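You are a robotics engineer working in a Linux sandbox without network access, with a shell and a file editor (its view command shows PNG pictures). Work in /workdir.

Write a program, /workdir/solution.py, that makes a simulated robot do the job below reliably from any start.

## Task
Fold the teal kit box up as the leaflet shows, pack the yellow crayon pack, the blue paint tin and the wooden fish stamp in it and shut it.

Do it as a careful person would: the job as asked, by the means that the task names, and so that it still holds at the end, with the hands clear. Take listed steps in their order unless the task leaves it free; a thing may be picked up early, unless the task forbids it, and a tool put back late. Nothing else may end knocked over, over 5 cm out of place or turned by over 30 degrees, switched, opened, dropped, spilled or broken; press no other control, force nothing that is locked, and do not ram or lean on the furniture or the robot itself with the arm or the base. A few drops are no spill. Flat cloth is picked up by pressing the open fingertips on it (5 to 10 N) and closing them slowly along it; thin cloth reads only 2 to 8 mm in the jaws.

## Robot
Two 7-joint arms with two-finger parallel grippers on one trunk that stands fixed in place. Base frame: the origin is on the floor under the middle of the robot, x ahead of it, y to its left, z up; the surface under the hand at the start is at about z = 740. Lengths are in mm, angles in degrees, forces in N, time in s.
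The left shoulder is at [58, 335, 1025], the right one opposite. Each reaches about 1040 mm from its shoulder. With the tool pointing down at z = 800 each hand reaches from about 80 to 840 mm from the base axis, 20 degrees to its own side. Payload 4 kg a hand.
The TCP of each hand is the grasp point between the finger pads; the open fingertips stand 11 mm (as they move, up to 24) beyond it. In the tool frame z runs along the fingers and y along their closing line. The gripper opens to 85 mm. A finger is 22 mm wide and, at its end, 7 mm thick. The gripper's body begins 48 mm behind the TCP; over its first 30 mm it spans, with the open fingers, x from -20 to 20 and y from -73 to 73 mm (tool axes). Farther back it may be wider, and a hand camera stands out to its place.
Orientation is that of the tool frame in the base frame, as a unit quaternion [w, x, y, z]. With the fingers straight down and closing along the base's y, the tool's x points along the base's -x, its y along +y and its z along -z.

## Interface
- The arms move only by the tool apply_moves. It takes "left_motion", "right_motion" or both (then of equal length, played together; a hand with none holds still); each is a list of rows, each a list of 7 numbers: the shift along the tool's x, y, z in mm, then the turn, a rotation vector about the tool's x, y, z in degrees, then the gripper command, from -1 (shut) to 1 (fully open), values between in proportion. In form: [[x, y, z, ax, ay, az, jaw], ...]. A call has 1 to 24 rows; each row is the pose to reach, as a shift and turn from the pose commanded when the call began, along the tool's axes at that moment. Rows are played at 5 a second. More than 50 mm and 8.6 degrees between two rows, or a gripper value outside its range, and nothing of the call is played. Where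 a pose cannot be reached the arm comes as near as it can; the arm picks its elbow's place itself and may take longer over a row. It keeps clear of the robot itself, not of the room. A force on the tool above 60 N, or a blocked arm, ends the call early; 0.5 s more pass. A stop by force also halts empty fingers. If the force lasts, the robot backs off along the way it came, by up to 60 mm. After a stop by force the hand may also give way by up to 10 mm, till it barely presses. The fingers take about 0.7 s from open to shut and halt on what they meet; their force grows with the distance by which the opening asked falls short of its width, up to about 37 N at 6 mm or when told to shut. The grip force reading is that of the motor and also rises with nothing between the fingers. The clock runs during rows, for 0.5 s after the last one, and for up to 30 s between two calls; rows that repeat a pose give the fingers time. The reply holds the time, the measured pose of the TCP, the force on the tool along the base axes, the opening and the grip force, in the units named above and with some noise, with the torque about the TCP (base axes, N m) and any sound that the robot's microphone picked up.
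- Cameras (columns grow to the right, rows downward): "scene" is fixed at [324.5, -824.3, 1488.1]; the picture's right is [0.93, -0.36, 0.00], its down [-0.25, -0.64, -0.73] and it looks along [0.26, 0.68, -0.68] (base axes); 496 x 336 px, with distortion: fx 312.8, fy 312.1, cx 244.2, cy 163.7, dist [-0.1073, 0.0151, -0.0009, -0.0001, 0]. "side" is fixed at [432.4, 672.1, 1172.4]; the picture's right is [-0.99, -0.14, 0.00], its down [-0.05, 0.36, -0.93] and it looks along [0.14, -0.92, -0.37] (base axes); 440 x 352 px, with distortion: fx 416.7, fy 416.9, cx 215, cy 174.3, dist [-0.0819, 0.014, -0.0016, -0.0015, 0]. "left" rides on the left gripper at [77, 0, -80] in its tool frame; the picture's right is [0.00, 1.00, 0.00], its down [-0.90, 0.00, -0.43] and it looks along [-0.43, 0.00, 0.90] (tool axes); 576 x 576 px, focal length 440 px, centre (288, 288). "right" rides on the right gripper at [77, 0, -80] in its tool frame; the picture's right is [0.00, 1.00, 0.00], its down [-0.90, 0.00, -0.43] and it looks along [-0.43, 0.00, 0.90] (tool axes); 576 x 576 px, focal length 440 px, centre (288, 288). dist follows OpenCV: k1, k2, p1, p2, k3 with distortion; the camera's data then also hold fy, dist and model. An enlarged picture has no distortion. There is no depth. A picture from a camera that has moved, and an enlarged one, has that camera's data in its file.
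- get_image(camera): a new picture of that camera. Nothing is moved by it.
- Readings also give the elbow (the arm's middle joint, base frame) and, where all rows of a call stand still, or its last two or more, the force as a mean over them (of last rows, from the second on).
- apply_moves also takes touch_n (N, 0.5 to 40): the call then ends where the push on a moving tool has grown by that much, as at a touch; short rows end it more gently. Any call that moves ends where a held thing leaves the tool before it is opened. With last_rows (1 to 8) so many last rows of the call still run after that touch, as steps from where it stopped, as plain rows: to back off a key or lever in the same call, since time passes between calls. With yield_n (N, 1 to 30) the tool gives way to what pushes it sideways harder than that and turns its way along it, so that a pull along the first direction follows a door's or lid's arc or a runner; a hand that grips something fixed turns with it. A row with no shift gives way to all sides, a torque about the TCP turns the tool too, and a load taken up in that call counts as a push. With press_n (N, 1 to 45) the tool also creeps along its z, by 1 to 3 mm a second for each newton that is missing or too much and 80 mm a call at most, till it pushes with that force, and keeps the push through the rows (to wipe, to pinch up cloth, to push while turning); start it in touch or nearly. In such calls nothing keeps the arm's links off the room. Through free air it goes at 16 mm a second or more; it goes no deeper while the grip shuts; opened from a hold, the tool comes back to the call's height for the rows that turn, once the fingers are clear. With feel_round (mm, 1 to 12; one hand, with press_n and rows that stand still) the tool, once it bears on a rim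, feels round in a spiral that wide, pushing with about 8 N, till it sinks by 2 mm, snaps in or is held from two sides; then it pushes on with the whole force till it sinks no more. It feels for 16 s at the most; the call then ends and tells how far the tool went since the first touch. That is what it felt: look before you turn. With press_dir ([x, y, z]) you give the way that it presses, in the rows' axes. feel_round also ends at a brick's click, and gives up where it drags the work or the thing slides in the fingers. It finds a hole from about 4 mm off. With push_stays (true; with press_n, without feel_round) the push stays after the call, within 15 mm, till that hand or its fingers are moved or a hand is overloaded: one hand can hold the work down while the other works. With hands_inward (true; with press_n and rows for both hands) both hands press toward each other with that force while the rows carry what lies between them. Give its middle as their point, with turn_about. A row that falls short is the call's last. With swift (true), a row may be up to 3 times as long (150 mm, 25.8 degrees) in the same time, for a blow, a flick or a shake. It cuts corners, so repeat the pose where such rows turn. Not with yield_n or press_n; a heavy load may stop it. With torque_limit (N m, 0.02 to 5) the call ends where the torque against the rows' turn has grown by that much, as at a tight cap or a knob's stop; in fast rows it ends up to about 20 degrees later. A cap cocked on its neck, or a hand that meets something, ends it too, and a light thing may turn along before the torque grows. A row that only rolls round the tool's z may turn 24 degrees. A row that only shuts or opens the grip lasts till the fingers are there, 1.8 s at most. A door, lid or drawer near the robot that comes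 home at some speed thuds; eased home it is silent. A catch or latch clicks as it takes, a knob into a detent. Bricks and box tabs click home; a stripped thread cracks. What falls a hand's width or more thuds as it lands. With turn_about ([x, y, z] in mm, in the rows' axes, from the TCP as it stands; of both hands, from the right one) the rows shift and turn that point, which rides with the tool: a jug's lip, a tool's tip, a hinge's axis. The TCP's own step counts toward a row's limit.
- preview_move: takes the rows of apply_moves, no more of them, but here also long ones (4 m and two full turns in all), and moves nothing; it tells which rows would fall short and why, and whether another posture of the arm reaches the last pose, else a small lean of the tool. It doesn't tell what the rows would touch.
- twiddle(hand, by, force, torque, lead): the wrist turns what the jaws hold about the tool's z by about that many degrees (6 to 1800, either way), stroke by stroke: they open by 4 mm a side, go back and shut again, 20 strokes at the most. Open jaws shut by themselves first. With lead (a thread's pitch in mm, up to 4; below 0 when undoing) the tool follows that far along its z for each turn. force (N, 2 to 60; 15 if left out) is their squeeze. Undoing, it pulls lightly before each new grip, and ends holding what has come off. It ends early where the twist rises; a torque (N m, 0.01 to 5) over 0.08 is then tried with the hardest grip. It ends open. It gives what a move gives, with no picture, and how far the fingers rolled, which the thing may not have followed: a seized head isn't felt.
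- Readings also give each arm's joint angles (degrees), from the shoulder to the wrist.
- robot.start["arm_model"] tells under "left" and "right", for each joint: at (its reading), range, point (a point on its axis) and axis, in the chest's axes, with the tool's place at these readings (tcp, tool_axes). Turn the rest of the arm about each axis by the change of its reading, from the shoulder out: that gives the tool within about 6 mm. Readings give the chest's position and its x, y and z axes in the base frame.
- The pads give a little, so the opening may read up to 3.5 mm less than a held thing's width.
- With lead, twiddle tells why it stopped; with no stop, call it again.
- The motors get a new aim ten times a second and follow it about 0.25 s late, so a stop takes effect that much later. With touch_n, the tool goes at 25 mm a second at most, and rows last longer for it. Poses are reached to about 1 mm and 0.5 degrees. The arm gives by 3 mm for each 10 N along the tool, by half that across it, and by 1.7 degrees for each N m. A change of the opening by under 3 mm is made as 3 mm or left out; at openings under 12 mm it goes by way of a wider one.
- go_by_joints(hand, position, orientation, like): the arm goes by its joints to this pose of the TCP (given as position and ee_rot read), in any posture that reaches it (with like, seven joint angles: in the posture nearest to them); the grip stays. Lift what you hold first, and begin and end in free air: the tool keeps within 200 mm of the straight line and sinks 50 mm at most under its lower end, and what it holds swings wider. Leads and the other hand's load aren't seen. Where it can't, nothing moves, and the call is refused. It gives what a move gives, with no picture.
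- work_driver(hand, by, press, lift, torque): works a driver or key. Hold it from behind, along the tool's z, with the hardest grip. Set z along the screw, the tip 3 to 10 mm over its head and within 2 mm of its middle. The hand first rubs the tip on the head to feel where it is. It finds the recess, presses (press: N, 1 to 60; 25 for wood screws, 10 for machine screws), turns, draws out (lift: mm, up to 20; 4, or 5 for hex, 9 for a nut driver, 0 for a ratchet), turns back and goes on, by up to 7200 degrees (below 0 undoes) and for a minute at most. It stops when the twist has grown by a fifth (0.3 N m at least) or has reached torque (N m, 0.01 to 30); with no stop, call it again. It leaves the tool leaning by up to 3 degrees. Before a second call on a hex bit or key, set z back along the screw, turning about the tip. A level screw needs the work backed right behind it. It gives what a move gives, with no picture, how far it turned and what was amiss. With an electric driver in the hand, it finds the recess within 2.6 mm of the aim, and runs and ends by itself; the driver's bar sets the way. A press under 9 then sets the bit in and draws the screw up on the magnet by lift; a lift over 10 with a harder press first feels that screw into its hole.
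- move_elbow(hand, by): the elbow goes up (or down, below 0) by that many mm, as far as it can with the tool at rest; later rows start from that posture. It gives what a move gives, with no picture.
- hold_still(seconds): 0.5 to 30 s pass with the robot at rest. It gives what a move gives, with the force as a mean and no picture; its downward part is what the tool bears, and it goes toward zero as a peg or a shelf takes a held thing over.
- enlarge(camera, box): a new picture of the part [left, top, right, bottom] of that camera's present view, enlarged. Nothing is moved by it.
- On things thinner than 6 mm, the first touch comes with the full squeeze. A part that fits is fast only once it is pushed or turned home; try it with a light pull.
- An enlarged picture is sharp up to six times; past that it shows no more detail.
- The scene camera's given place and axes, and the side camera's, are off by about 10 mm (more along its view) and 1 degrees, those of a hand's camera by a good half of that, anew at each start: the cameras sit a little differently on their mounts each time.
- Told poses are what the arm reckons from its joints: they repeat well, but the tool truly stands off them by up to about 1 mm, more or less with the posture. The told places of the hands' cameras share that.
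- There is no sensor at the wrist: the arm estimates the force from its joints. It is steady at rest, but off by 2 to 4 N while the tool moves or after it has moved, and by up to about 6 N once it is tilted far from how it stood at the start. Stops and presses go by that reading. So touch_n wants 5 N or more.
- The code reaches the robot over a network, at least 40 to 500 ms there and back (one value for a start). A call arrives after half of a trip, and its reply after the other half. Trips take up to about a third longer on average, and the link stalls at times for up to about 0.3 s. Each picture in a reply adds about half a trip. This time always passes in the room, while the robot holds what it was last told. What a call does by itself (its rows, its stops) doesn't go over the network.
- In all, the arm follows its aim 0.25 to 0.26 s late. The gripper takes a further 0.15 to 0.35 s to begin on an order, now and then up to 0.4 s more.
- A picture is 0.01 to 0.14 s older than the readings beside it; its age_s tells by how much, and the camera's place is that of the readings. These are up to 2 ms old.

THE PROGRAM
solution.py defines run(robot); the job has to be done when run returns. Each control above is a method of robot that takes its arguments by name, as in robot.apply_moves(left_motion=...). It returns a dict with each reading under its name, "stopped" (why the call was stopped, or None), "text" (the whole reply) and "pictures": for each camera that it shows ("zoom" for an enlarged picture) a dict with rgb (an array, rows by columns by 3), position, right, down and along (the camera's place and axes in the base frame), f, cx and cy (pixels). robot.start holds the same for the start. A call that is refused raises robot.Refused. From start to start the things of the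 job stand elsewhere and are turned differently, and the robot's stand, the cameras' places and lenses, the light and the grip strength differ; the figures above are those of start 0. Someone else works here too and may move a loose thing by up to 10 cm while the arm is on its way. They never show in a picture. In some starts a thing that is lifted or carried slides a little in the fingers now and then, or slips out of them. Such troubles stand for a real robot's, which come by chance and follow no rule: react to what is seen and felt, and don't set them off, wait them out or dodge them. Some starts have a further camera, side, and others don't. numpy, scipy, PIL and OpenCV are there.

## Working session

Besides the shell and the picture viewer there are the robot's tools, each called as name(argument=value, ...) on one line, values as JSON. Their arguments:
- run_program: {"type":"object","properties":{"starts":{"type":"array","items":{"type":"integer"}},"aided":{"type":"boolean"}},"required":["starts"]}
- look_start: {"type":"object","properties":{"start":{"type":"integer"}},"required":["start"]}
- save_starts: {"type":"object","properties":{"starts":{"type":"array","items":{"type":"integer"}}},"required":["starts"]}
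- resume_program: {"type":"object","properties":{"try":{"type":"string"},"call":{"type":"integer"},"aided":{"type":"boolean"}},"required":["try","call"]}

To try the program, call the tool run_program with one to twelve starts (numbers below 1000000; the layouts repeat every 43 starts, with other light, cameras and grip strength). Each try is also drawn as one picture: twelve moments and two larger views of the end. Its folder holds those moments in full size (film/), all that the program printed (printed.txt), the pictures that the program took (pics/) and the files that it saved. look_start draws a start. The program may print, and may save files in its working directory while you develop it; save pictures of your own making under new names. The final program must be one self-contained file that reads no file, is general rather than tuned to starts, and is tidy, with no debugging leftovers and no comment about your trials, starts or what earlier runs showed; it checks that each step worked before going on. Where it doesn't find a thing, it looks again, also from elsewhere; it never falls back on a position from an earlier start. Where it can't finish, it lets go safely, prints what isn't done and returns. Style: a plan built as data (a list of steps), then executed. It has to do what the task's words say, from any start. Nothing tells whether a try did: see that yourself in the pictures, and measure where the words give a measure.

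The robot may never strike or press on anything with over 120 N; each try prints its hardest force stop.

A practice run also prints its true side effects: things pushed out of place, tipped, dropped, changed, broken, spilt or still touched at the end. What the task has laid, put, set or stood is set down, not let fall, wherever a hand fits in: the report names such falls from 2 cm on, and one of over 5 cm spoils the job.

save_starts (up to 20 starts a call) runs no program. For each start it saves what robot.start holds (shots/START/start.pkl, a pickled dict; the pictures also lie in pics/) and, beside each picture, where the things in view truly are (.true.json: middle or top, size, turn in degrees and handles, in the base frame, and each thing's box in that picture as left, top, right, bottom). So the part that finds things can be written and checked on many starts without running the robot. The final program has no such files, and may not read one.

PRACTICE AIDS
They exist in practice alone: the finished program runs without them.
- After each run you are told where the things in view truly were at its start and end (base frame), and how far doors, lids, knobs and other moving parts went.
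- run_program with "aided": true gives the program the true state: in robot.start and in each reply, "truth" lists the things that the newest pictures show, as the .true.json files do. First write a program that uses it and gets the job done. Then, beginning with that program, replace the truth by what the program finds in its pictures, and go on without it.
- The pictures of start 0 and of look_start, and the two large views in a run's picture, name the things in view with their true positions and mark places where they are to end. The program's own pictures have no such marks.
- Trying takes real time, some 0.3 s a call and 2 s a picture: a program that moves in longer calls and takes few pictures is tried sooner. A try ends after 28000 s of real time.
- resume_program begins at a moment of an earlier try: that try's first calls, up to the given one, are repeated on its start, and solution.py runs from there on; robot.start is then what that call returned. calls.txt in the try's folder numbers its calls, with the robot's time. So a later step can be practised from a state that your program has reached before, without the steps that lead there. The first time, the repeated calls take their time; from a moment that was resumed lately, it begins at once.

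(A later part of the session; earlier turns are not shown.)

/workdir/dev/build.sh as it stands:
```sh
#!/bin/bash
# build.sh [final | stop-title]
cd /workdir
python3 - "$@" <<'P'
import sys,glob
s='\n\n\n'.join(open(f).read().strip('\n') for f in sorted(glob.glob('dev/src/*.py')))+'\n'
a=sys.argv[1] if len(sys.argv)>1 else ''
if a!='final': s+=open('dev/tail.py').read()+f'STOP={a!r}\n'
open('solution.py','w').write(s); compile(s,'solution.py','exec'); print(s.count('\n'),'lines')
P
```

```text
truly, parts that move: teal kit box right back ear turns from 90 (shut) to 0 (open) degrees: 0 at the start, -69 to 162.1 on the way, 92.7 at the end; teal kit box right side turns from 90 (shut) to 0 (open) degrees: 0 at the start, 0 to 158.1 on the way, 90 at the end; teal kit box back wall turns from 90 (shut) to 0 (open) degrees: -0 at the start, -0.2 to 90.5 on the way, 88.7 at the end; teal kit box inner wall turns from 90 (shut) to 0 (open) degrees: -0 at the start, -0 to 109.5 on the way, 97.1 at the end; teal kit box wall top turns from 90 (shut) to 0 (open) degrees: -0 at the start, -0 to 97.7 on the way, 82.1 at the end; teal kit box right lid wing turns from 90 (shut) to 0 (open) degrees: 0 at the start, 0 to 162.6 on the way, 89.7 at the end; teal kit box lid turns from 90 (shut) to 0 (open) degrees: 0 at the start, -8.2 to 93 on the way, 93 at the end; teal kit box front wall turns from 90 (shut) to 0 (open) degrees: -0 at the start, -0 to 90.5 on the way, 89.5 at the end
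The box is folded, packed and shut.

start 74: the program ran to its end; ended at 1000 s after 383 calls; force stops 0; side effects: none; picture: runs/072_start74/film.png
truly, at the start (base frame, mm): teal kit box middle [583.0, -92.0, 741.0], turned -168.0 degrees; yellow crayon pack middle [652.0, 231.0, 757.0], turned -85.0 degrees; teal kit box inside top [583.0, -93.0, 743.0], turned -168.0 degrees; blue paint tin middle [567.0, 224.0, 757.0], turned -85.0 degrees; wooden fish stamp middle [484.0, 217.0, 758.0], turned -85.0 degrees; teal kit box right side middle [467.0, -116.0, 741.0], turned to 0.0 degrees (shut 90.0, open 0.0); teal kit box right front ear middle [442.0, 4.0, 741.0], turned to -0.0 degrees (shut 90.0, open 0.0); teal kit box right back ear middle [493.0, -236.0, 741.0], turned to 0.0 degrees (shut 90.0, open 0.0); goods board middle [567.0, 224.0, 744.0], turned -85.0 degrees; teal kit box front wall middle [557.0, 29.0, 741.0], turned to -0.0 degrees (shut 90.0, open 0.0); teal kit box back wall middle [608.0, -212.0, 741.0], turned to -0.0 degrees (shut 90.0, open 0.0); teal kit box wall top middle [551.0, 58.0, 741.0], turned to -0.0 degrees (shut 90.0, open 0.0); teal kit box inner wall middle [545.0, 87.0, 741.0], turned to -0.0 degrees (shut 90.0, open 0.0); teal kit box left side middle [698.0, -67.0, 741.0], turned to 0.0 degrees (shut 90.0, open 0.0); teal kit box right lid wing middle [528.0, -354.0, 741.0], turned to 0.0 degrees (shut 90.0, open 0.0); teal kit box left front ear middle [673.0, 53.0, 741.0], turned to -0.0 degrees (shut 90.0, open 0.0)
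truly, at the end (base frame, mm): teal kit box middle [527.0, -109.0, 741.0], turned -179.0 degrees; yellow crayon pack middle [502.0, -88.0, 752.0], turned -179.0 degrees; teal kit box inside top [527.0, -111.0, 743.0], turned -179.0 degrees; blue paint tin middle [534.0, -162.0, 752.0], turned -180.0 degrees; wooden fish stamp middle [583.0, -87.0, 753.0], turned -91.0 degrees; teal kit box wall top middle [526.0, -16.0, 795.0], turned to 80.5 degrees (shut 90.0, open 0.0); teal kit box lid middle [527.0, -116.0, 794.0], turned to 92.6 degrees (shut 90.0, open 0.0); teal kit box lid flap middle [526.0, -24.0, 771.0], turned to 87.3 degrees (shut 90.0, open 0.0); teal kit box inner wall middle [526.0, -19.0, 770.0], turned to 98.6 degrees (shut 90.0, open 0.0); teal kit box front wall middle [526.0, -12.0, 768.0], turned to 89.5 degrees (shut 90.0, open 0.0); goods board middle [567.0, 222.0, 744.0], turned -85.0 degrees; teal kit box left front ear middle [588.0, -15.0, 768.0], turned to 89.6 degrees (shut 90.0, open 0.0); teal kit box right front ear middle [464.0, -16.0, 768.0], turned to 89.6 degrees (shut 90.0, open 0.0); teal kit box left lid wing middle [613.0, -111.0, 773.0], turned to 93.1 degrees (shut 90.0, open 0.0); teal kit box right lid wing middle [440.0, -114.0, 773.0], turned to 89.5 degrees (shut 90.0, open 0.0); teal kit box right side middle [436.0, -110.0, 768.0], turned to 90.2 degrees (shut 90.0, open 0.0)
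truly, parts that move: teal kit box right side turns from 90 (shut) to 0 (open) degrees: 0 at the start, 0 to 157.9 on the way, 90.2 at the end; teal kit box right front ear turns from 90 (shut) to 0 (open) degrees: -0 at the start, -68.4 to 161.3 on the way, 89.6 at the end; teal kit box right back ear turns from 90 (shut) to 0 (open) degrees: 0 at the start, -68.4 to 160.5 on the way, 92.9 at the end; teal kit box front wall turns from 90 (shut) to 0 (open) degrees: -0 at the start, -0 to 90.6 on the way, 89.5 at the end; teal kit box back wall turns from 90 (shut) to 0 (open) degrees: -0 at the start, -0.1 to 90.5 on the way, 88.5 at the end; teal kit box wall top turns from 90 (shut) to 0 (open) degrees: -0 at the start, -0 to 98 on the way, 80.5 at the end; teal kit box inner wall turns from 90 (shut) to 0 (open) degrees: -0 at the start, -0 to 110.6 on the way, 98.6 at the end; teal kit box left side turns from 90 (shut) to 0 (open) degrees: 0 at the start, 0 to 153.6 on the way, 89.6 at the end
The box is folded, packed and shut.

start 75: the program ran to its end; ended at 879 s after 348 calls; force stops 0; side effects: none; picture: runs/072_start75/film.png
truly, at the start (base frame, mm): teal kit box middle [584.0, -42.0, 741.0], turned 178.0 degrees; yellow crayon pack middle [594.0, 256.0, 757.0], turned -91.0 degrees; teal kit box inside top [584.0, -44.0, 743.0], turned 178.0 degrees; blue paint tin middle [509.0, 257.0, 757.0], turned -91.0 degrees; wooden fish stamp middle [426.0, 259.0, 758.0], turned -91.0 degrees; goods board middle [509.0, 257.0, 744.0], turned -91.0 degrees; teal kit box right back ear middle [462.0, -160.0, 741.0], turned to 0.0 degrees (shut 90.0, open 0.0); teal kit box right side middle [466.0, -38.0, 741.0], turned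 to 0.0 degrees (shut 90.0, open 0.0); teal kit box back wall middle [579.0, -165.0, 741.0], turned to -0.0 degrees (shut 90.0, open 0.0); teal kit box right lid wing middle [467.0, -283.0, 741.0], turned to 0.0 degrees (shut 90.0, open 0.0); teal kit box right front ear middle [470.0, 85.0, 741.0], turned to -0.0 degrees (shut 90.0, open 0.0); teal kit box lid middle [575.0, -283.0, 741.0], turned to 0.0 degrees (shut 90.0, open 0.0); teal kit box inner wall middle [591.0, 140.0, 741.0], turned to -0.0 degrees (shut 90.0, open 0.0); teal kit box front wall middle [588.0, 81.0, 741.0], turned to -0.0 degrees (shut 90.0, open 0.0); teal kit box left back ear middle [697.0, -169.0, 741.0], turned to 0.0 degrees (shut 90.0, open 0.0); teal kit box wall top middle [590.0, 111.0, 741.0], turned to -0.0 degrees (shut 90.0, open 0.0)
truly, at the end (base frame, mm): teal kit box middle [492.0, -106.0, 741.0], turned 180.0 degrees; yellow crayon pack middle [466.0, -81.0, 752.0], turned 180.0 degrees; teal kit box inside top [492.0, -108.0, 743.0], turned 180.0 degrees; blue paint tin middle [495.0, -156.0, 752.0], turned 179.0 degrees; wooden fish stamp middle [547.0, -82.0, 753.0], turned -89.0 degrees; teal kit box wall top middle [492.0, -13.0, 795.0], turned to 79.9 degrees (shut 90.0, open 0.0); teal kit box lid middle [492.0, -113.0, 794.0], turned to 92.8 degrees (shut 90.0, open 0.0); teal kit box lid flap middle [492.0, -21.0, 770.0], turned to 87.0 degrees (shut 90.0, open 0.0); teal kit box inner wall middle [492.0, -17.0, 770.0], turned to 99.2 degrees (shut 90.0, open 0.0); teal kit box front wall middle [492.0, -10.0, 768.0], turned to 89.6 degrees (shut 90.0, open 0.0); goods board middle [509.0, 257.0, 744.0], turned -91.0 degrees; teal kit box left front ear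 middle [554.0, -13.0, 768.0], turned to 89.6 degrees (shut 90.0, open 0.0); teal kit box right front ear middle [430.0, -13.0, 768.0], turned to 89.6 degrees (shut 90.0, open 0.0); teal kit box left lid wing middle [577.0, -110.0, 773.0], turned to 93.4 degrees (shut 90.0, open 0.0); teal kit box right lid wing middle [404.0, -110.0, 773.0], turned to 89.5 degrees (shut 90.0, open 0.0); teal kit box right side middle [400.0, -106.0, 768.0], turned to 89.9 degrees (shut 90.0, open 0.0)
truly, parts that move: teal kit box right back ear turns from 90 (shut) to 0 (open) degrees: 0 at the start, -68 to 160.5 on the way, 92.3 at the end; teal kit box right side turns from 90 (shut) to 0 (open) degrees: 0 at the start, 0 to 157.8 on the way, 89.9 at the end; teal kit box back wall turns from 90 (shut) to 0 (open) degrees: -0 at the start, -0.1 to 90.5 on the way, 88.5 at the end; teal kit box right lid wing turns from 90 (shut) to 0 (open) degrees: 0 at the start, 0 to 162.8 on the way, 89.5 at the end; teal kit box right front ear turns from 90 (shut) to 0 (open) degrees: -0 at the start, -68.1 to 161.1 on the way, 89.6 at the end; teal kit box lid turns from 90 (shut) to 0 (open) degrees: 0 at the start, -7.7 to 92.8 on the way, 92.8 at the end; teal kit box inner wall turns from 90 (shut) to 0 (open) degrees: -0 at the start, -0 to 111 on the way, 99.2 at the end; teal kit box front wall turns from 90 (shut) to 0 (open) degrees: -0 at the start, -0 to 90.5 on the way, 89.6 at the end
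The box is folded, packed and shut.

start 77: the program ran to its end; ended at 959 s after 355 calls; force stops 0; side effects: none; picture: runs/072_start77/film.png
truly, at the start (base frame, mm): teal kit box middle [560.0, -130.0, 741.0], turned 176.0 degrees; yellow crayon pack middle [641.0, 186.0, 757.0], turned -85.0 degrees; teal kit box inside top [560.0, -132.0, 743.0], turned 176.0 degrees; blue paint tin middle [556.0, 179.0, 757.0], turned -85.0 degrees; wooden fish stamp middle [474.0, 172.0, 758.0], turned -85.0 degrees; teal kit box right side middle [442.0, -123.0, 741.0], turned to 0.0 degrees (shut 90.0, open 0.0); teal kit box right back ear middle [434.0, -245.0, 741.0], turned to 0.0 degrees (shut 90.0, open 0.0); goods board middle [556.0, 179.0, 744.0], turned -85.0 degrees; teal kit box back wall middle [552.0, -254.0, 741.0], turned to -0.0 degrees (shut 90.0, open 0.0); teal kit box right front ear middle [450.0, -1.0, 741.0], turned to -0.0 degrees (shut 90.0, open 0.0); teal kit box right lid wing middle [437.0, -368.0, 741.0], turned to 0.0 degrees (shut 90.0, open 0.0); teal kit box front wall middle [568.0, -7.0, 741.0], turned to -0.0 degrees (shut 90.0, open 0.0); teal kit box wall top middle [570.0, 22.0, 741.0], turned to -0.0 degrees (shut 90.0, open 0.0); teal kit box inner wall middle [571.0, 52.0, 741.0], turned to -0.0 degrees (shut 90.0, open 0.0); teal kit box lid middle [545.0, -371.0, 741.0], turned to 0.0 degrees (shut 90.0, open 0.0); teal kit box left side middle [678.0, -138.0, 741.0], turned to 0.0 degrees (shut 90.0, open 0.0)
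truly, at the end (base frame, mm): teal kit box middle [494.0, -93.0, 741.0], turned -179.0 degrees; yellow crayon pack middle [466.0, -68.0, 752.0], turned -180.0 degrees; teal kit box inside top [494.0, -95.0, 743.0], turned -179.0 degrees; blue paint tin middle [496.0, -143.0, 752.0], turned -180.0 degrees; wooden fish stamp middle [546.0, -69.0, 753.0], turned -89.0 degrees; teal kit box wall top middle [493.0, 0.0, 795.0], turned to 81.2 degrees (shut 90.0, open 0.0); teal kit box lid middle [494.0, -100.0, 794.0], turned to 92.4 degrees (shut 90.0, open 0.0); teal kit box lid flap middle [493.0, -8.0, 771.0], turned to 87.4 degrees (shut 90.0, open 0.0); teal kit box inner wall middle [493.0, -3.0, 769.0], turned to 98.0 degrees (shut 90.0, open 0.0); teal kit box front wall middle [493.0, 4.0, 768.0], turned to 89.5 degrees (shut 90.0, open 0.0); teal kit box left front ear middle [555.0, 1.0, 768.0], turned to 89.6 degrees (shut 90.0, open 0.0); teal kit box right front ear middle [431.0, -1.0, 768.0], turned to 89.6 degrees (shut 90.0, open 0.0); teal kit box left lid wing middle [580.0, -96.0, 773.0], turned to 93.1 degrees (shut 90.0, open 0.0); teal kit box right lid wing middle [407.0, -98.0, 773.0], turned to 90.0 degrees (shut 90.0, open 0.0); goods board middle [556.0, 179.0, 744.0], turned -85.0 degrees; teal kit box right side middle [403.0, -94.0, 768.0], turned to 90.4 degrees (shut 90.0, open 0.0)
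truly, parts that move: teal kit box right side turns from 90 (shut) to 0 (open) degrees: 0 at the start, 0 to 158.5 on the way, 90.4 at the end; teal kit box right back ear turns from 90 (shut) to 0 (open) degrees: 0 at the start, -70.2 to 162.7 on the way, 93.8 at the end; teal kit box back wall turns from 90 (shut) to 0 (open) degrees: -0 at the start, -0.1 to 90.5 on the way, 89.7 at the end; teal kit box right front ear turns from 90 (shut) to 0 (open) degrees: -0 at the start, -70.2 to 160.6 on the way, 89.6 at the end; teal kit box right lid wing turns from 90 (shut) to 0 (open) degrees: 0 at the start, 0 to 161.4 on the way, 90 at the end; teal kit box front wall turns from 90 (shut) to 0 (open) degrees: -0 at the start, -0 to 90.5 on the way, 89.5 at the end; teal kit box wall top turns from 90 (shut) to 0 (open) degrees: -0 at the start, -0 to 97.9 on the way, 81.2 at the end; teal kit box inner wall turns from 90 (shut) to 0 (open) degrees: -0 at the start, -0 to 107.4 on the way, 98 at the end
The box is folded, packed and shut.

start 78: the program ran to its end; ended at 920 s after 383 calls; force stops 0; side effects: none; picture: runs/072_start78/film.png
truly, at the start (base frame, mm): teal kit box middle [572.0, -186.0, 741.0], turned -179.0 degrees; yellow crayon pack middle [711.0, 130.0, 757.0], turned -89.0 degrees; teal kit box inside top [572.0, -188.0, 743.0], turned -179.0 degrees; blue paint tin middle [626.0, 129.0, 757.0], turned -89.0 degrees; wooden fish stamp middle [543.0, 127.0, 758.0], turned -89.0 degrees; teal kit box right side middle [454.0, -189.0, 741.0], turned to 0.0 degrees (shut 90.0, open 0.0); teal kit box right back ear middle [456.0, -311.0, 741.0], turned to 0.0 degrees (shut 90.0, open 0.0); teal kit box back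 wall middle [574.0, -310.0, 741.0], turned to -0.0 degrees (shut 90.0, open 0.0); teal kit box right front ear middle [452.0, -66.0, 741.0], turned to -0.0 degrees (shut 90.0, open 0.0); teal kit box right lid wing middle [469.0, -433.0, 741.0], turned to 0.0 degrees (shut 90.0, open 0.0); teal kit box front wall middle [570.0, -63.0, 741.0], turned to -0.0 degrees (shut 90.0, open 0.0); teal kit box lid middle [576.0, -428.0, 741.0], turned to 0.0 degrees (shut 90.0, open 0.0); teal kit box left side middle [690.0, -184.0, 741.0], turned to 0.0 degrees (shut 90.0, open 0.0); teal kit box left back ear middle [692.0, -307.0, 741.0], turned to 0.0 degrees (shut 90.0, open 0.0); teal kit box wall top middle [569.0, -33.0, 741.0], turned to -0.0 degrees (shut 90.0, open 0.0); teal kit box inner wall middle [569.0, -4.0, 741.0], turned to -0.0 degrees (shut 90.0, open 0.0)
truly, at the end (base frame, mm): teal kit box middle [526.0, -93.0, 741.0], turned -179.0 degrees; yellow crayon pack middle [500.0, -68.0, 752.0], turned -179.0 degrees; teal kit box inside top [526.0, -94.0, 743.0], turned -179.0 degrees; blue paint tin middle [528.0, -143.0, 752.0], turned -179.0 degrees; wooden fish stamp middle [580.0, -68.0, 753.0], turned -89.0 degrees; teal kit box wall top middle [525.0, 1.0, 795.0], turned to 81.0 degrees (shut 90.0, open 0.0); teal kit box lid middle [526.0, -100.0, 794.0], turned to 92.5 degrees (shut 90.0, open 0.0); teal kit box lid flap middle [525.0, -7.0, 772.0], turned to 87.3 degrees (shut 90.0, open 0.0); teal kit box inner wall middle [525.0, -3.0, 769.0], turned to 98.1 degrees (shut 90.0, open 0.0); teal kit box front wall middle [525.0, 4.0, 768.0], turned to 89.5 degrees (shut 90.0, open 0.0); teal kit box right front ear middle [463.0, 0.0, 768.0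], turned to 89.6 degrees (shut 90.0, open 0.0); teal kit box left front ear middle [587.0, 1.0, 768.0], turned to 89.6 degrees (shut 90.0, open 0.0); teal kit box right lid wing middle [439.0, -97.0, 773.0], turned to 89.8 degrees (shut 90.0, open 0.0); teal kit box left lid wing middle [612.0, -95.0, 773.0], turned to 92.2 degrees (shut 90.0, open 0.0); teal kit box right side middle [434.0, -94.0, 768.0], turned to 89.9 degrees (shut 90.0, open 0.0); teal kit box left side middle [618.0, -92.0, 768.0], turned to 89.6 degrees (shut 90.0, open 0.0)
truly, parts that move: teal kit box right side turns from 90 (shut) to 0 (open) degrees: 0 at the start, 0 to 157.9 on the way, 89.9 at the end; teal kit box right back ear turns from 90 (shut) to 0 (open) degrees: 0 at the start, -68.4 to 160.3 on the way, 92.1 at the end; teal kit box back wall turns from 90 (shut) to 0 (open) degrees: -0 at the start, -0.1 to 90.5 on the way, 88.3 at the end; teal kit box right front ear turns from 90 (shut) to 0 (open) degrees: -0 at the start, -68.5 to 160.5 on the way, 89.6 at the end; teal kit box right lid wing turns from 90 (shut) to 0 (open) degrees: 0 at the start, 0 to 161 on the way, 89.8 at the end; teal kit box front wall turns from 90 (shut) to 0 (open) degrees: -0 at the start, -0 to 90.6 on the way, 89.5 at the end; teal kit box lid turns from 90 (shut) to 0 (open) degrees: 0 at the start, -1.3 to 92.5 on the way, 92.5 at the end; teal kit box left side turns from 90 (shut) to 0 (open) degrees: 0 at the start, 0 to 154.7 on the way, 89.6 at the end
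The box is folded, packed and shut.

start 82: the program ran to its end; ended at 941 s after 352 calls; force stops 0; side effects: none; picture: runs/072_start82/film.png
truly, at the start (base frame, mm): teal kit box middle [630.0, -89.0, 741.0], turned 172.0 degrees; yellow crayon pack middle [689.0, 241.0, 757.0], turned -77.0 degrees; teal kit box inside top [629.0, -91.0, 743.0], turned 172.0 degrees; blue paint tin middle [606.0, 223.0, 757.0], turned -77.0 degrees; wooden fish stamp middle [525.0, 204.0, 758.0], turned -77.0 degrees; goods board middle [606.0, 223.0, 744.0], turned -77.0 degrees; teal kit box right side middle [513.0, -73.0, 741.0], turned to 0.0 degrees (shut 90.0, open 0.0); teal kit box right back ear middle [495.0, -194.0, 741.0], turned to 0.0 degrees (shut 90.0, open 0.0); teal kit box right front ear middle [530.0, 49.0, 741.0], turned to -0.0 degrees (shut 90.0, open 0.0); teal kit box inner wall middle [656.0, 91.0, 741.0], turned to -0.0 degrees (shut 90.0, open 0.0); teal kit box back wall middle [612.0, -211.0, 741.0], turned to -0.0 degrees (shut 90.0, open 0.0); teal kit box right lid wing middle [488.0, -316.0, 741.0], turned to 0.0 degrees (shut 90.0, open 0.0); teal kit box wall top middle [652.0, 62.0, 741.0], turned to -0.0 degrees (shut 90.0, open 0.0); teal kit box front wall middle [647.0, 33.0, 741.0], turned to -0.0 degrees (shut 90.0, open 0.0); teal kit box lid middle [595.0, -328.0, 741.0], turned to 0.0 degrees (shut 90.0, open 0.0)
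truly, at the end (base frame, mm): teal kit box middle [523.0, -109.0, 741.0], turned 179.0 degrees; yellow crayon pack middle [496.0, -85.0, 752.0], turned 179.0 degrees; teal kit box inside top [523.0, -110.0, 743.0], turned 179.0 degrees; blue paint tin middle [526.0, -160.0, 752.0], turned 179.0 degrees; wooden fish stamp middle [578.0, -87.0, 753.0], turned -91.0 degrees; teal kit box wall top middle [524.0, -15.0, 795.0], turned to 81.1 degrees (shut 90.0, open 0.0); teal kit box lid middle [523.0, -116.0, 793.0], turned to 93.1 degrees (shut 90.0, open 0.0); teal kit box lid flap middle [524.0, -23.0, 769.0], turned to 86.8 degrees (shut 90.0, open 0.0); teal kit box inner wall middle [524.0, -19.0, 769.0], turned to 98.0 degrees (shut 90.0, open 0.0); teal kit box front wall middle [524.0, -12.0, 768.0], turned to 89.5 degrees (shut 90.0, open 0.0); teal kit box left front ear middle [587.0, -16.0, 768.0], turned to 89.6 degrees (shut 90.0, open 0.0); teal kit box right front ear middle [462.0, -15.0, 768.0], turned to 89.6 degrees (shut 90.0, open 0.0); teal kit box left lid wing middle [609.0, -113.0, 772.0], turned to 92.9 degrees (shut 90.0, open 0.0); teal kit box right lid wing middle [436.0, -112.0, 772.0], turned to 89.1 degrees (shut 90.0, open 0.0); teal kit box right side middle [432.0, -108.0, 768.0], turned to 90.5 degrees (shut 90.0, open 0.0); teal kit box left side middle [615.0, -110.0, 768.0], turned to 89.6 degrees (shut 90.0, open 0.0)
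truly, parts that move: teal kit box right side turns from 90 (shut) to 0 (open) degrees: 0 at the start, 0 to 158 on the way, 90.5 at the end; teal kit box right back ear turns from 90 (shut) to 0 (open) degrees: 0 at the start, -68.6 to 161.3 on the way, 93.5 at the end; teal kit box right front ear turns from 90 (shut) to 0 (open) degrees: -0 at the start, -68.7 to 160.5 on the way, 89.6 at the end; teal kit box inner wall turns from 90 (shut) to 0 (open) degrees: -0 at the start, -0 to 104.7 on the way, 98 at the end; teal kit box back wall turns from 90 (shut) to 0 (open) degrees: -0 at the start, -0.3 to 90.5 on the way, 88.9 at the end; teal kit box right lid wing turns from 90 (shut) to 0 (open) degrees: 0 at the start, 0 to 161.7 on the way, 89.1 at the end; teal kit box wall top turns from 90 (shut) to 0 (open) degrees: -0 at the start, -0 to 97.6 on the way, 81.1 at the end; teal kit box front wall turns from 90 (shut) to 0 (open) degrees: -0 at the start, -0 to 90.5 on the way, 89.5 at the end
The box is folded, packed and shut.

start 84: the program ran to its end; ended at 924 s after 375 calls; force stops 0; side effects: none; picture: runs/072_start84/film.png
truly, at the start (base frame, mm): teal kit box middle [566.0, -88.0, 741.0], turned -179.0 degrees; yellow crayon pack middle [646.0, 229.0, 757.0], turned -85.0 degrees; teal kit box inside top [567.0, -90.0, 743.0], turned -179.0 degrees; blue paint tin middle [561.0, 221.0, 757.0], turned -85.0 degrees; wooden fish stamp middle [478.0, 214.0, 758.0], turned -85.0 degrees; goods board middle [561.0, 221.0, 744.0], turned -85.0 degrees; teal kit box right back ear middle [450.0, -212.0, 741.0], turned to 0.0 degrees (shut 90.0, open 0.0); teal kit box back wall middle [568.0, -212.0, 741.0],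 turned to -0.0 degrees (shut 90.0, open 0.0); teal kit box right side middle [448.0, -90.0, 741.0], turned to 0.0 degrees (shut 90.0, open 0.0); teal kit box right lid wing middle [461.0, -334.0, 741.0], turned to 0.0 degrees (shut 90.0, open 0.0); teal kit box lid middle [569.0, -330.0, 741.0], turned to 0.0 degrees (shut 90.0, open 0.0); teal kit box inner wall middle [565.0, 94.0, 741.0], turned to -0.0 degrees (shut 90.0, open 0.0); teal kit box left back ear middle [686.0, -210.0, 741.0], turned to 0.0 degrees (shut 90.0, open 0.0); teal kit box left side middle [685.0, -87.0, 741.0], turned to 0.0 degrees (shut 90.0, open 0.0); teal kit box wall top middle [565.0, 65.0, 741.0], turned to -0.0 degrees (shut 90.0, open 0.0); teal kit box left lid wing middle [677.0, -332.0, 741.0], turned to 0.0 degrees (shut 90.0, open 0.0)
truly, at the end (base frame, mm): teal kit box middle [492.0, -106.0, 741.0], turned 179.0 degrees; yellow crayon pack middle [469.0, -84.0, 752.0], turned 180.0 degrees; teal kit box inside top [492.0, -108.0, 743.0], turned 179.0 degrees; blue paint tin middle [497.0, -159.0, 752.0], turned 179.0 degrees; wooden fish stamp middle [550.0, -85.0, 753.0], turned -91.0 degrees; teal kit box wall top middle [493.0, -13.0, 795.0], turned to 81.4 degrees (shut 90.0, open 0.0); teal kit box lid middle [492.0, -113.0, 793.0], turned to 92.8 degrees (shut 90.0, open 0.0); teal kit box lid flap middle [493.0, -21.0, 770.0], turned to 87.0 degrees (shut 90.0, open 0.0); teal kit box inner wall middle [493.0, -17.0, 769.0], turned to 97.8 degrees (shut 90.0, open 0.0); teal kit box front wall middle [493.0, -10.0, 768.0], turned to 89.5 degrees (shut 90.0, open 0.0); teal kit box left front ear middle [555.0, -14.0, 768.0], turned to 89.6 degrees (shut 90.0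, open 0.0); teal kit box right front ear middle [431.0, -12.0, 768.0], turned to 89.6 degrees (shut 90.0, open 0.0); teal kit box left lid wing middle [578.0, -111.0, 773.0], turned to 92.8 degrees (shut 90.0, open 0.0); teal kit box right lid wing middle [405.0, -109.0, 773.0], turned to 89.7 degrees (shut 90.0, open 0.0); teal kit box right side middle [400.0, -106.0, 768.0], turned to 90.2 degrees (shut 90.0, open 0.0); teal kit box left side middle [584.0, -107.0, 768.0], turned to 89.5 degrees (shut 90.0, open 0.0)
truly, parts that move: teal kit box right back ear turns from 90 (shut) to 0 (open) degrees: 0 at the start, -68.9 to 161.3 on the way, 92.7 at the end; teal kit box back wall turns from 90 (shut) to 0 (open) degrees: -0 at the start, -0.1 to 90.5 on the way, 88.2 at the end; teal kit box right side turns from 90 (shut) to 0 (open) degrees: 0 at the start, 0 to 158.1 on the way, 90.2 at the end; teal kit box right lid wing turns from 90 (shut) to 0 (open) degrees: 0 at the start, 0 to 162 on the way, 89.7 at the end; teal kit box lid turns from 90 (shut) to 0 (open) degrees: 0 at the start, -5.3 to 92.8 on the way, 92.8 at the end; teal kit box inner wall turns from 90 (shut) to 0 (open) degrees: -0 at the start, -0 to 110.6 on the way, 97.8 at the end; teal kit box left back ear turns from 90 (shut) to 0 (open) degrees: 0 at the start, -50.7 to 161.2 on the way, 92.3 at the end; teal kit box left side turns from 90 (shut) to 0 (open) degrees: 0 at the start, 0 to 152.8 on the way, 89.5 at the end
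The box is folded, packed and shut.

start 85: the program ran to its end; ended at 1055 s after 403 calls; force stops 1, the hardest at 60 N; side effects: none; picture: runs/072_start85/film.png
truly, at the start (base frame, mm): teal kit box middle [536.0, -144.0, 741.0], turned -173.0 degrees; yellow crayon pack middle [666.0, 189.0, 757.0], turned -87.0 degrees; teal kit box inside top [536.0, -146.0, 743.0], turned -173.0 degrees; blue paint tin middle [581.0, 184.0, 757.0], turned -87.0 degrees; wooden fish stamp middle [498.0, 180.0, 758.0], turned -87.0 degrees; goods board middle [581.0, 184.0, 744.0], turned -87.0 degrees; teal kit box inner wall middle [515.0, 37.0, 741.0], turned to -0.0 degrees (shut 90.0, open 0.0); teal kit box right side middle [418.0, -158.0, 741.0], turned to 0.0 degrees (shut 90.0, open 0.0); teal kit box wall top middle [518.0, 8.0, 741.0], turned to -0.0 degrees (shut 90.0, open 0.0); teal kit box right front ear middle [405.0, -36.0, 741.0], turned to -0.0 degrees (shut 90.0, open 0.0); teal kit box right back ear middle [433.0, -279.0, 741.0], turned to 0.0 degrees (shut 90.0, open 0.0); teal kit box front wall middle [522.0, -22.0, 741.0], turned to -0.0 degrees (shut 90.0, open 0.0); teal kit box back wall middle [550.0, -267.0, 741.0], turned to -0.0 degrees (shut 90.0, open 0.0); teal kit box left front ear middle [639.0, -9.0, 741.0], turned to -0.0 degrees (shut 90.0, open 0.0); teal kit box left side middle [653.0, -131.0, 741.0], turned to 0.0 degrees (shut 90.0, open 0.0); teal kit box left back ear middle [667.0, -252.0, 741.0], turned to 0.0 degrees (shut 90.0, open 0.0)
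truly, at the end (base frame, mm): teal kit box middle [496.0, -94.0, 741.0], turned -180.0 degrees; yellow crayon pack middle [469.0, -70.0, 752.0], turned 179.0 degrees; teal kit box inside top [496.0, -96.0, 743.0], turned -180.0 degrees; blue paint tin middle [498.0, -146.0, 752.0], turned 179.0 degrees; wooden fish stamp middle [550.0, -72.0, 753.0], turned -90.0 degrees; teal kit box wall top middle [496.0, -1.0, 795.0], turned to 80.2 degrees (shut 90.0, open 0.0); teal kit box lid middle [496.0, -101.0, 792.0], turned to 93.4 degrees (shut 90.0, open 0.0); teal kit box inner wall middle [496.0, -5.0, 770.0], turned to 98.9 degrees (shut 90.0, open 0.0); teal kit box lid flap middle [496.0, -9.0, 768.0], turned to 86.5 degrees (shut 90.0, open 0.0); teal kit box front wall middle [496.0, 2.0, 768.0], turned to 89.6 degrees (shut 90.0, open 0.0); teal kit box left front ear middle [558.0, -1.0, 768.0], turned to 89.6 degrees (shut 90.0, open 0.0); teal kit box right front ear middle [434.0, -1.0, 768.0], turned to 89.6 degrees (shut 90.0, open 0.0); teal kit box left lid wing middle [582.0, -98.0, 772.0], turned to 92.8 degrees (shut 90.0, open 0.0); teal kit box right lid wing middle [409.0, -99.0, 771.0], turned to 89.4 degrees (shut 90.0, open 0.0); teal kit box right side middle [405.0, -95.0, 768.0], turned to 90.4 degrees (shut 90.0, open 0.0); teal kit box left side middle [588.0, -94.0, 768.0], turned to 89.6 degrees (shut 90.0, open 0.0)
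truly, parts that move: teal kit box inner wall turns from 90 (shut) to 0 (open) degrees: -0 at the start, -0 to 111.9 on the way, 98.9 at the end; teal kit box right side turns from 90 (shut) to 0 (open) degrees: 0 at the start, 0 to 158.1 on the way, 90.4 at the end; teal kit box wall top turns from 90 (shut) to 0 (open) degrees: -0 at the start, -0 to 98.1 on the way, 80.2 at the end; teal kit box right front ear turns from 90 (shut) to 0 (open) degrees: -0 at the start, -69.2 to 161.4 on the way, 89.6 at the end; teal kit box right back ear turns from 90 (shut) to 0 (open) degrees: 0 at the start, -69.1 to 160.6 on the way, 92.5 at the end; teal kit box front wall turns from 90 (shut) to 0 (open) degrees: -0 at the start, -0 to 90.6 on the way, 89.6 at the end; teal kit box back wall turns from 90 (shut) to 0 (open) degrees: -0 at the start, -0.2 to 90.5 on the way, 86.7 at the end; teal kit box left front ear turns from 90 (shut) to 0 (open) degrees: -0 at the start, -52.5 to 160.8 on the way, 89.6 at the end
fold the far side up: the move was stopped: stopped in row 2 (left hand): the force on the tool passed its limit at 60 N (the readings are from after the stop); the commanded pose is now the measured one
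The box is folded, packed and shut.

start 86: the program ran to its end; ended at 880 s after 365 calls; force stops 0; side effects: none; picture: runs/072_start86/film.png
truly, at the start (base frame, mm): teal kit box middle [666.0, -200.0, 741.0], turned 168.0 degrees; yellow crayon pack middle [717.0, 111.0, 757.0], turned -96.0 degrees; teal kit box inside top [666.0, -202.0, 743.0], turned 168.0 degrees; blue paint tin middle [632.0, 120.0, 757.0], turned -96.0 degrees; wooden fish stamp middle [550.0, 129.0, 758.0], turned -96.0 degrees; teal kit box right back ear middle [525.0, -296.0, 741.0], turned to 0.0 degrees (shut 90.0, open 0.0); teal kit box right side middle [551.0, -176.0, 741.0], turned to 0.0 degrees (shut 90.0, open 0.0); goods board middle [632.0, 120.0, 744.0], turned -96.0 degrees; teal kit box right lid wing middle [510.0, -417.0, 741.0], turned to 0.0 degrees (shut 90.0, open 0.0); teal kit box right front ear middle [576.0, -56.0, 741.0], turned to -0.0 degrees (shut 90.0, open 0.0); teal kit box back wall middle [641.0, -321.0, 741.0], turned to -0.0 degrees (shut 90.0, open 0.0)
truly, at the end (base frame, mm): teal kit box middle [573.0, -96.0, 741.0], turned 180.0 degrees; yellow crayon pack middle [544.0, -71.0, 752.0], turned 179.0 degrees; teal kit box inside top [573.0, -97.0, 743.0], turned 180.0 degrees; blue paint tin middle [575.0, -147.0, 752.0], turned 179.0 degrees; wooden fish stamp middle [627.0, -74.0, 753.0], turned -91.0 degrees; teal kit box wall top middle [574.0, -2.0, 795.0], turned to 81.3 degrees (shut 90.0, open 0.0); teal kit box lid middle [573.0, -101.0, 791.0], turned to 93.0 degrees (shut 90.0, open 0.0); teal kit box inner wall middle [574.0, -6.0, 769.0], turned to 97.9 degrees (shut 90.0, open 0.0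); teal kit box front wall middle [574.0, 1.0, 768.0], turned to 89.5 degrees (shut 90.0, open 0.0); teal kit box lid flap middle [574.0, -10.0, 766.0], turned to 87.0 degrees (shut 90.0, open 0.0); teal kit box right front ear middle [511.0, -2.0, 768.0], turned to 89.6 degrees (shut 90.0, open 0.0); teal kit box left front ear middle [636.0, -2.0, 768.0], turned to 89.6 degrees (shut 90.0, open 0.0); teal kit box left lid wing middle [660.0, -99.0, 770.0], turned to 91.0 degrees (shut 90.0, open 0.0); teal kit box right lid wing middle [486.0, -98.0, 770.0], turned to 89.9 degrees (shut 90.0, open 0.0); teal kit box right side middle [482.0, -95.0, 768.0], turned to 89.7 degrees (shut 90.0, open 0.0); teal kit box left side middle [665.0, -96.0, 768.0], turned to 89.5 degrees (shut 90.0, open 0.0)
truly, parts that move: teal kit box right back ear turns from 90 (shut) to 0 (open) degrees: 0 at the start, -67.6 to 161.2 on the way, 92.1 at the end; teal kit box right side turns from 90 (shut) to 0 (open) degrees: 0 at the start, 0 to 157.7 on the way, 89.7 at the end; teal kit box right lid wing turns from 90 (shut) to 0 (open) degrees: 0 at the start, 0 to 160.1 on the way, 89.9 at the end; teal kit box right front ear turns from 90 (shut) to 0 (open) degrees: -0 at the start, -67.6 to 162.1 on the way, 89.6 at the end; teal kit box back wall turns from 90 (shut) to 0 (open) degrees: -0 at the start, -0.2 to 90.5 on the way, 88.9 at the end; teal kit box lid turns from 90 (shut) to 0 (open) degrees: 0 at the start, -4.7 to 93 on the way, 93 at the end; teal kit box front wall turns from 90 (shut) to 0 (open) degrees: -0 at the start, -0 to 90.6 on the way, 89.5 at the end; teal kit box lid flap turns from 90 (shut) to 0 (open) degrees: 0 at the start, 0 to 133.9 on the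 way, 87 at the end
The box is folded, packed and shut.

start 76: the program ran to its end; ended at 858 s after 359 calls; force stops 0; side effects: none; picture: runs/072_start76/film.png
truly, at the start (base frame, mm): teal kit box middle [521.0, -269.0, 741.0], turned 161.0 degrees; yellow crayon pack middle [617.0, 63.0, 757.0], turned -91.0 degrees; teal kit box inside top [520.0, -270.0, 743.0], turned 161.0 degrees; blue paint tin middle [532.0, 64.0, 757.0], turned -91.0 degrees; wooden fish stamp middle [449.0, 65.0, 758.0], turned -91.0 degrees; goods board middle [532.0, 64.0, 744.0], turned -91.0 degrees; teal kit box right side middle [409.0, -230.0, 741.0], turned to 0.0 degrees (shut 90.0, open 0.0); teal kit box back wall middle [480.0, -385.0, 741.0], turned to -0.0 degrees (shut 90.0, open 0.0); teal kit box right back ear middle [369.0, -346.0, 741.0], turned to 0.0 degrees (shut 90.0, open 0.0); teal kit box front wall middle [561.0, -152.0, 741.0], turned to -0.0 degrees (shut 90.0, open 0.0); teal kit box right front ear middle [450.0, -114.0, 741.0], turned to -0.0 degrees (shut 90.0, open 0.0); teal kit box left side middle [632.0, -308.0, 741.0], turned to -0.0 degrees (shut 90.0, open 0.0); teal kit box wall top middle [571.0, -124.0, 741.0], turned to -0.0 degrees (shut 90.0, open 0.0); teal kit box inner wall middle [581.0, -96.0, 741.0], turned to 0.0 degrees (shut 90.0, open 0.0); teal kit box left back ear middle [592.0, -423.0, 741.0], turned to 0.0 degrees (shut 90.0, open 0.0); teal kit box left front ear middle [673.0, -192.0, 741.0], turned to -0.0 degrees (shut 90.0, open 0.0)
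truly, at the end (base frame, mm): teal kit box middle [494.0, -137.0, 741.0], turned -180.0 degrees; yellow crayon pack middle [464.0, -112.0, 752.0], turned -180.0 degrees; teal kit box inside top [494.0, -139.0, 743.0], turned -180.0 degrees; blue paint tin middle [493.0, -188.0, 752.0], turned 179.0 degrees; wooden fish stamp middle [547.0, -115.0, 753.0], turned -90.0 degrees; teal kit box wall top middle [494.0, -43.0, 795.0], turned to 80.9 degrees (shut 90.0, open 0.0); teal kit box lid middle [494.0, -144.0, 795.0], turned to 92.1 degrees (shut 90.0, open 0.0); teal kit box lid flap middle [494.0, -52.0, 773.0], turned to 87.7 degrees (shut 90.0, open 0.0); teal kit box inner wall middle [494.0, -47.0, 769.0], turned to 98.2 degrees (shut 90.0, open 0.0); teal kit box front wall middle [494.0, -40.0, 768.0], turned to 89.5 degrees (shut 90.0, open 0.0); teal kit box left front ear middle [556.0, -44.0, 768.0], turned to 89.6 degrees (shut 90.0, open 0.0); teal kit box right front ear middle [432.0, -44.0, 768.0], turned to 89.6 degrees (shut 90.0, open 0.0); teal kit box left lid wing middle [580.0, -140.0, 774.0], turned to 93.3 degrees (shut 90.0, open 0.0); teal kit box right lid wing middle [407.0, -140.0, 774.0], turned to 89.8 degrees (shut 90.0, open 0.0); teal kit box left side middle [586.0, -137.0, 768.0], turned to 89.5 degrees (shut 90.0, open 0.0); teal kit box right side middle [402.0, -137.0, 768.0], turned to 90.0 degrees (shut 90.0, open 0.0)
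truly, parts that move: teal kit box right side turns from 90 (shut) to 0 (open) degrees: 0 at the start, 0 to 158.6 on the way, 90 at the end; teal kit box back wall turns from 90 (shut) to 0 (open) degrees: -0 at the start, -0.1 to 90.5 on the way, 89 at the end; teal kit box right back ear turns from 90 (shut) to 0 (open) degrees: 0 at the start, -70.6 to 163.2 on the way, 93.4 at the end; teal kit box front wall turns from 90 (shut) to 0 (open) degrees: -0 at the start, -0 to 90.6 on the way, 89.5 at the end; teal kit box right front ear turns from 90 (shut) to 0 (open) degrees: -0 at the start, -70.7 to 159.7 on the way, 89.6 at the end; teal kit box left side turns from 90 (shut) to 0 (open) degrees: -0 at the start, -0 to 155.1 on the way, 89.5 at the end; teal kit box wall top turns from 90 (shut) to 0 (open) degrees: -0 at the start, -0 to 97.7 on the way, 80.9 at the end; teal kit box inner wall turns from 90 (shut) to 0 (open) degrees: 0 at the start, -0.4 to 104.7 on the way, 98.2 at the end
The box is folded, packed and shut.
```

```bash
cd /workdir; cp solution.py dev/solution_072.py; ls runs/072_start85; head -c 1500 runs/072_start85/calls.txt; echo; grep -n -i "stop" runs/072_start85/calls.txt | head; sed -n 40,75p runs/072_start85/calls.txt | cut -c1-260
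```

```text
calls.txt
film
film.png
pics
printed.txt
solution.py
1 2.4 s go_by_joints
2 4.8 s go_by_joints
3 5.1 s get_image
4 5.7 s get_image
5 6.3 s get_image
6 9.1 s apply_moves
7 12.5 s apply_moves
8 12.9 s get_image
9 13.5 s get_image
10 17.2 s apply_moves
11 20.6 s apply_moves
12 21.0 s get_image
13 21.6 s get_image
14 27.2 s apply_moves
15 29.7 s apply_moves
16 31.1 s apply_moves
17 33.4 s apply_moves
18 35.5 s apply_moves
19 36.9 s apply_moves
20 38.2 s apply_moves
21 38.5 s get_image
22 41.6 s apply_moves
23 44.8 s apply_moves
24 46.5 s apply_moves
25 48.7 s apply_moves
26 50.2 s apply_moves
27 54.4 s apply_moves
28 55.5 s apply_moves
29 58.6 s apply_moves
30 63.7 s apply_moves
31 68.0 s hold_still
32 71.3 s apply_moves
33 73.9 s apply_moves
34 75.8 s apply_moves
35 78.2 s apply_moves
36 81.6 s apply_moves
37 82.0 s get_image
38 82.6 s get_image
39 87.4 s apply_moves
40 90.0 s apply_moves
41 91.4 s apply_moves
42 93.7 s apply_moves
43 95.7 s apply_moves
44 97.2 s apply_moves
45 98.4 s apply_moves
46 98.8 s get_image
47 102.6 s apply_moves
48 106.5 s apply_moves
49 108.2 s apply_moves
50 110.5 s apply_moves
51 111.9 s apply_moves
52 116.2 s apply_moves
53 117.2 s apply_moves
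54 120.3 s apply_moves
55 125.4 s apply_moves
56 129.8 s hold_still
57 133.0 s apply_moves
58 135.6 s apply_moves
59 137.5 s apply_moves
60 139.9 s apply_moves
61 143.5 s apply_moves
62 143.9 s get_image
63 144.5 s get_image
64 148.9 s apply_moves
65 152.6 s apply_moves
66 154.3 s apply_moves
67 156.9 s apply_moves
68 158.2 s apply_moves
69 158.6 s get_image
70
40 90.0 s apply_moves
41 91.4 s apply_moves
42 93.7 s apply_moves
43 95.7 s apply_moves
44 97.2 s apply_moves
45 98.4 s apply_moves
46 98.8 s get_image
47 102.6 s apply_moves
48 106.5 s apply_moves
49 108.2 s apply_moves
50 110.5 s apply_moves
51 111.9 s apply_moves
52 116.2 s apply_moves
53 117.2 s apply_moves
54 120.3 s apply_moves
55 125.4 s apply_moves
56 129.8 s hold_still
57 133.0 s apply_moves
58 135.6 s apply_moves
59 137.5 s apply_moves
60 139.9 s apply_moves
61 143.5 s apply_moves
62 143.9 s get_image
63 144.5 s get_image
64 148.9 s apply_moves
65 152.6 s apply_moves
66 154.3 s apply_moves
67 156.9 s apply_moves
68 158.2 s apply_moves
69 158.6 s get_image
70 162.0 s apply_moves
71 164.6 s apply_moves
72 166.7 s apply_moves
73 169.1 s apply_moves
74 171.0 s apply_moves
75 173.2 s apply_moves
```

View /workdir/runs/072_start85/film.png

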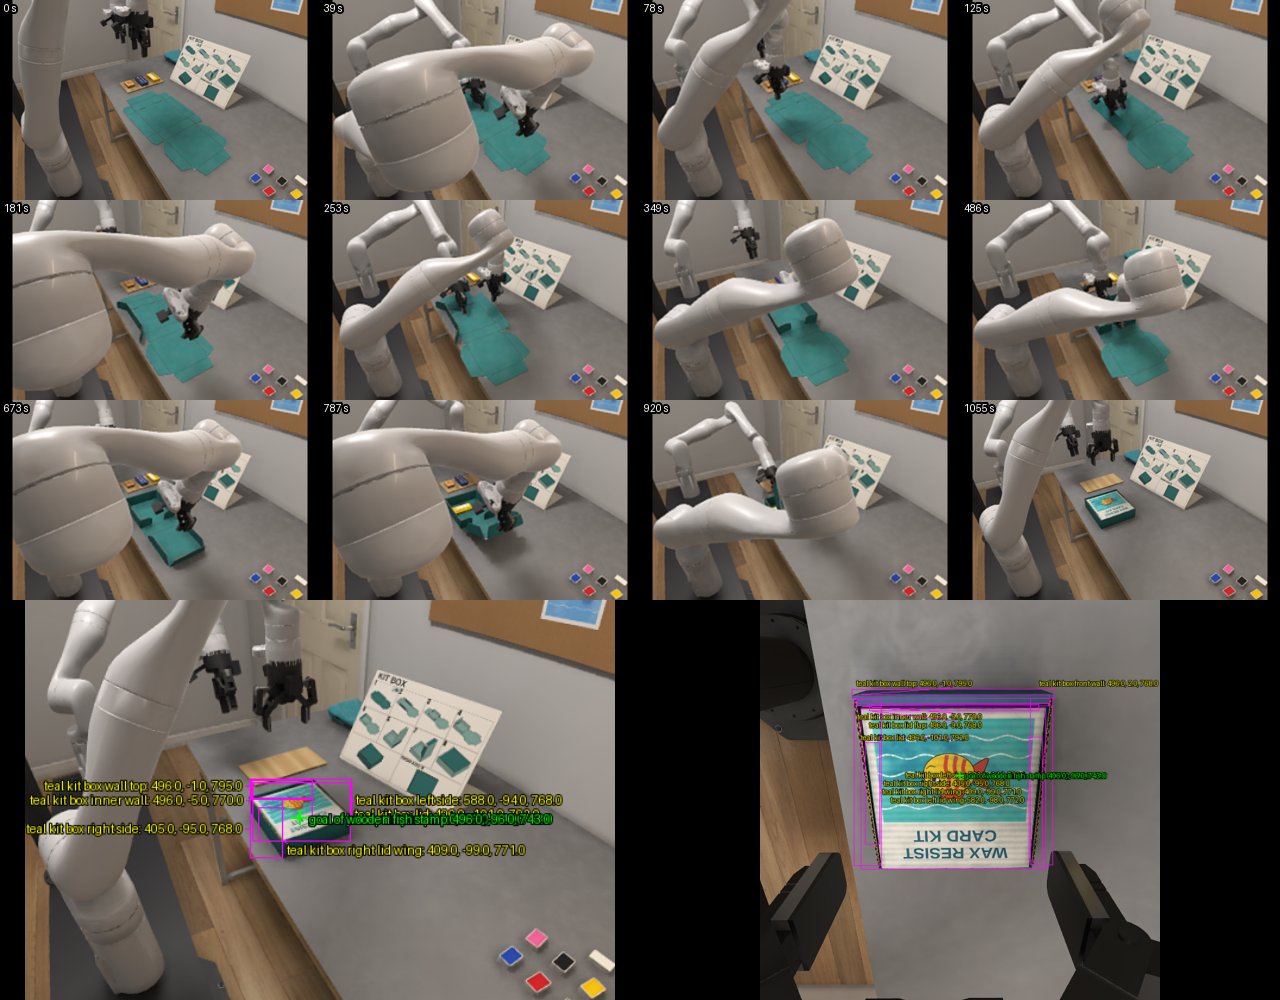

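```bash
cd /workdir; dev/build.sh "far side up"
```

```text
1330 lines
```

run_program(starts=[85], aided=true)

```text
start 85: the program ran to its end; ended at 179 s after 79 calls; force stops 0; side effects: none; picture: runs/073_start85/film.png
truly, at the start (base frame, mm): teal kit box middle [536.0, -144.0, 741.0], turned -173.0 degrees; yellow crayon pack middle [666.0, 189.0, 757.0], turned -87.0 degrees; teal kit box inside top [536.0, -146.0, 743.0], turned -173.0 degrees; blue paint tin middle [581.0, 184.0, 757.0], turned -87.0 degrees; wooden fish stamp middle [498.0, 180.0, 758.0], turned -87.0 degrees; goods board middle [581.0, 184.0, 744.0], turned -87.0 degrees; teal kit box inner wall middle [515.0, 37.0, 741.0], turned to -0.0 degrees (shut 90.0, open 0.0); teal kit box right side middle [418.0, -158.0, 741.0], turned to 0.0 degrees (shut 90.0, open 0.0); teal kit box wall top middle [518.0, 8.0, 741.0], turned to -0.0 degrees (shut 90.0, open 0.0); teal kit box right front ear middle [405.0, -36.0, 741.0], turned to -0.0 degrees (shut 90.0, open 0.0); teal kit box right back ear middle [433.0, -279.0, 741.0], turned to 0.0 degrees (shut 90.0, open 0.0); teal kit box front wall middle [522.0, -22.0, 741.0], turned to -0.0 degrees (shut 90.0, open 0.0); teal kit box back wall middle [550.0, -267.0, 741.0], turned to -0.0 degrees (shut 90.0, open 0.0); teal kit box left front ear middle [639.0, -9.0, 741.0], turned to -0.0 degrees (shut 90.0, open 0.0); teal kit box left side middle [653.0, -131.0, 741.0], turned to 0.0 degrees (shut 90.0, open 0.0); teal kit box left back ear middle [667.0, -252.0, 741.0], turned to 0.0 degrees (shut 90.0, open 0.0)
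truly, at the end (base frame, mm): teal kit box middle [485.0, -133.0, 741.0], turned 179.0 degrees; yellow crayon pack middle [666.0, 189.0, 757.0], turned -87.0 degrees; teal kit box inside top [485.0, -135.0, 743.0], turned 179.0 degrees; blue paint tin middle [581.0, 184.0, 757.0], turned -87.0 degrees; wooden fish stamp middle [498.0, 180.0, 758.0], turned -87.0 degrees; teal kit box right side middle [393.0, -132.0, 768.0], turned to 89.3 degrees (shut 90.0, open 0.0); teal kit box left side middle [577.0, -134.0, 768.0], turned to 88.1 degrees (shut 90.0, open 0.0); teal kit box inner wall middle [487.0, 50.0, 742.0], turned to -0.0 degrees (shut 90.0, open 0.0); teal kit box right front ear middle [377.0, -15.0, 768.0], turned to -37.4 degrees (shut 90.0, open 0.0); teal kit box left front ear middle [593.0, -15.0, 768.0], turned to -28.2 degrees (shut 90.0, open 0.0); goods board middle [581.0, 184.0, 744.0], turned -87.0 degrees; teal kit box front wall middle [486.0, -10.0, 742.0], turned to 0.0 degrees (shut 90.0, open 0.0); teal kit box wall top middle [487.0, 20.0, 742.0], turned to -0.0 degrees (shut 90.0, open 0.0); teal kit box right back ear middle [373.0, -248.0, 768.0], turned to -37.3 degrees (shut 90.0, open 0.0); teal kit box left back ear middle [589.0, -253.0, 768.0], turned to -28.2 degrees (shut 90.0, open 0.0); teal kit box back wall middle [483.0, -256.0, 742.0], turned to 0.1 degrees (shut 90.0, open 0.0)
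truly, parts that move: teal kit box inner wall turns from 90 (shut) to 0 (open) degrees: -0 at the start, -0 to -0 on the way, -0 at the end; teal kit box right side turns from 90 (shut) to 0 (open) degrees: 0 at the start, 0 to 158.7 on the way, 89.3 at the end; teal kit box wall top turns from 90 (shut) to 0 (open) degrees: -0 at the start, -0 to -0 on the way, -0 at the end; teal kit box right front ear turns from 90 (shut) to 0 (open) degrees: -0 at the start, -70.9 to 0.1 on the way, -37.4 at the end; teal kit box right back ear turns from 90 (shut) to 0 (open) degrees: 0 at the start, -70.8 to 0.1 on the way, -37.3 at the end; teal kit box front wall turns from 90 (shut) to 0 (open) degrees: -0 at the start, -0 to -0 on the way, 0 at the end; teal kit box back wall turns from 90 (shut) to 0 (open) degrees: -0 at the start, -0 to 0.1 on the way, 0.1 at the end; teal kit box left front ear turns from 90 (shut) to 0 (open) degrees: -0 at the start, -59.8 to 0.1 on the way, -28.2 at the end
```

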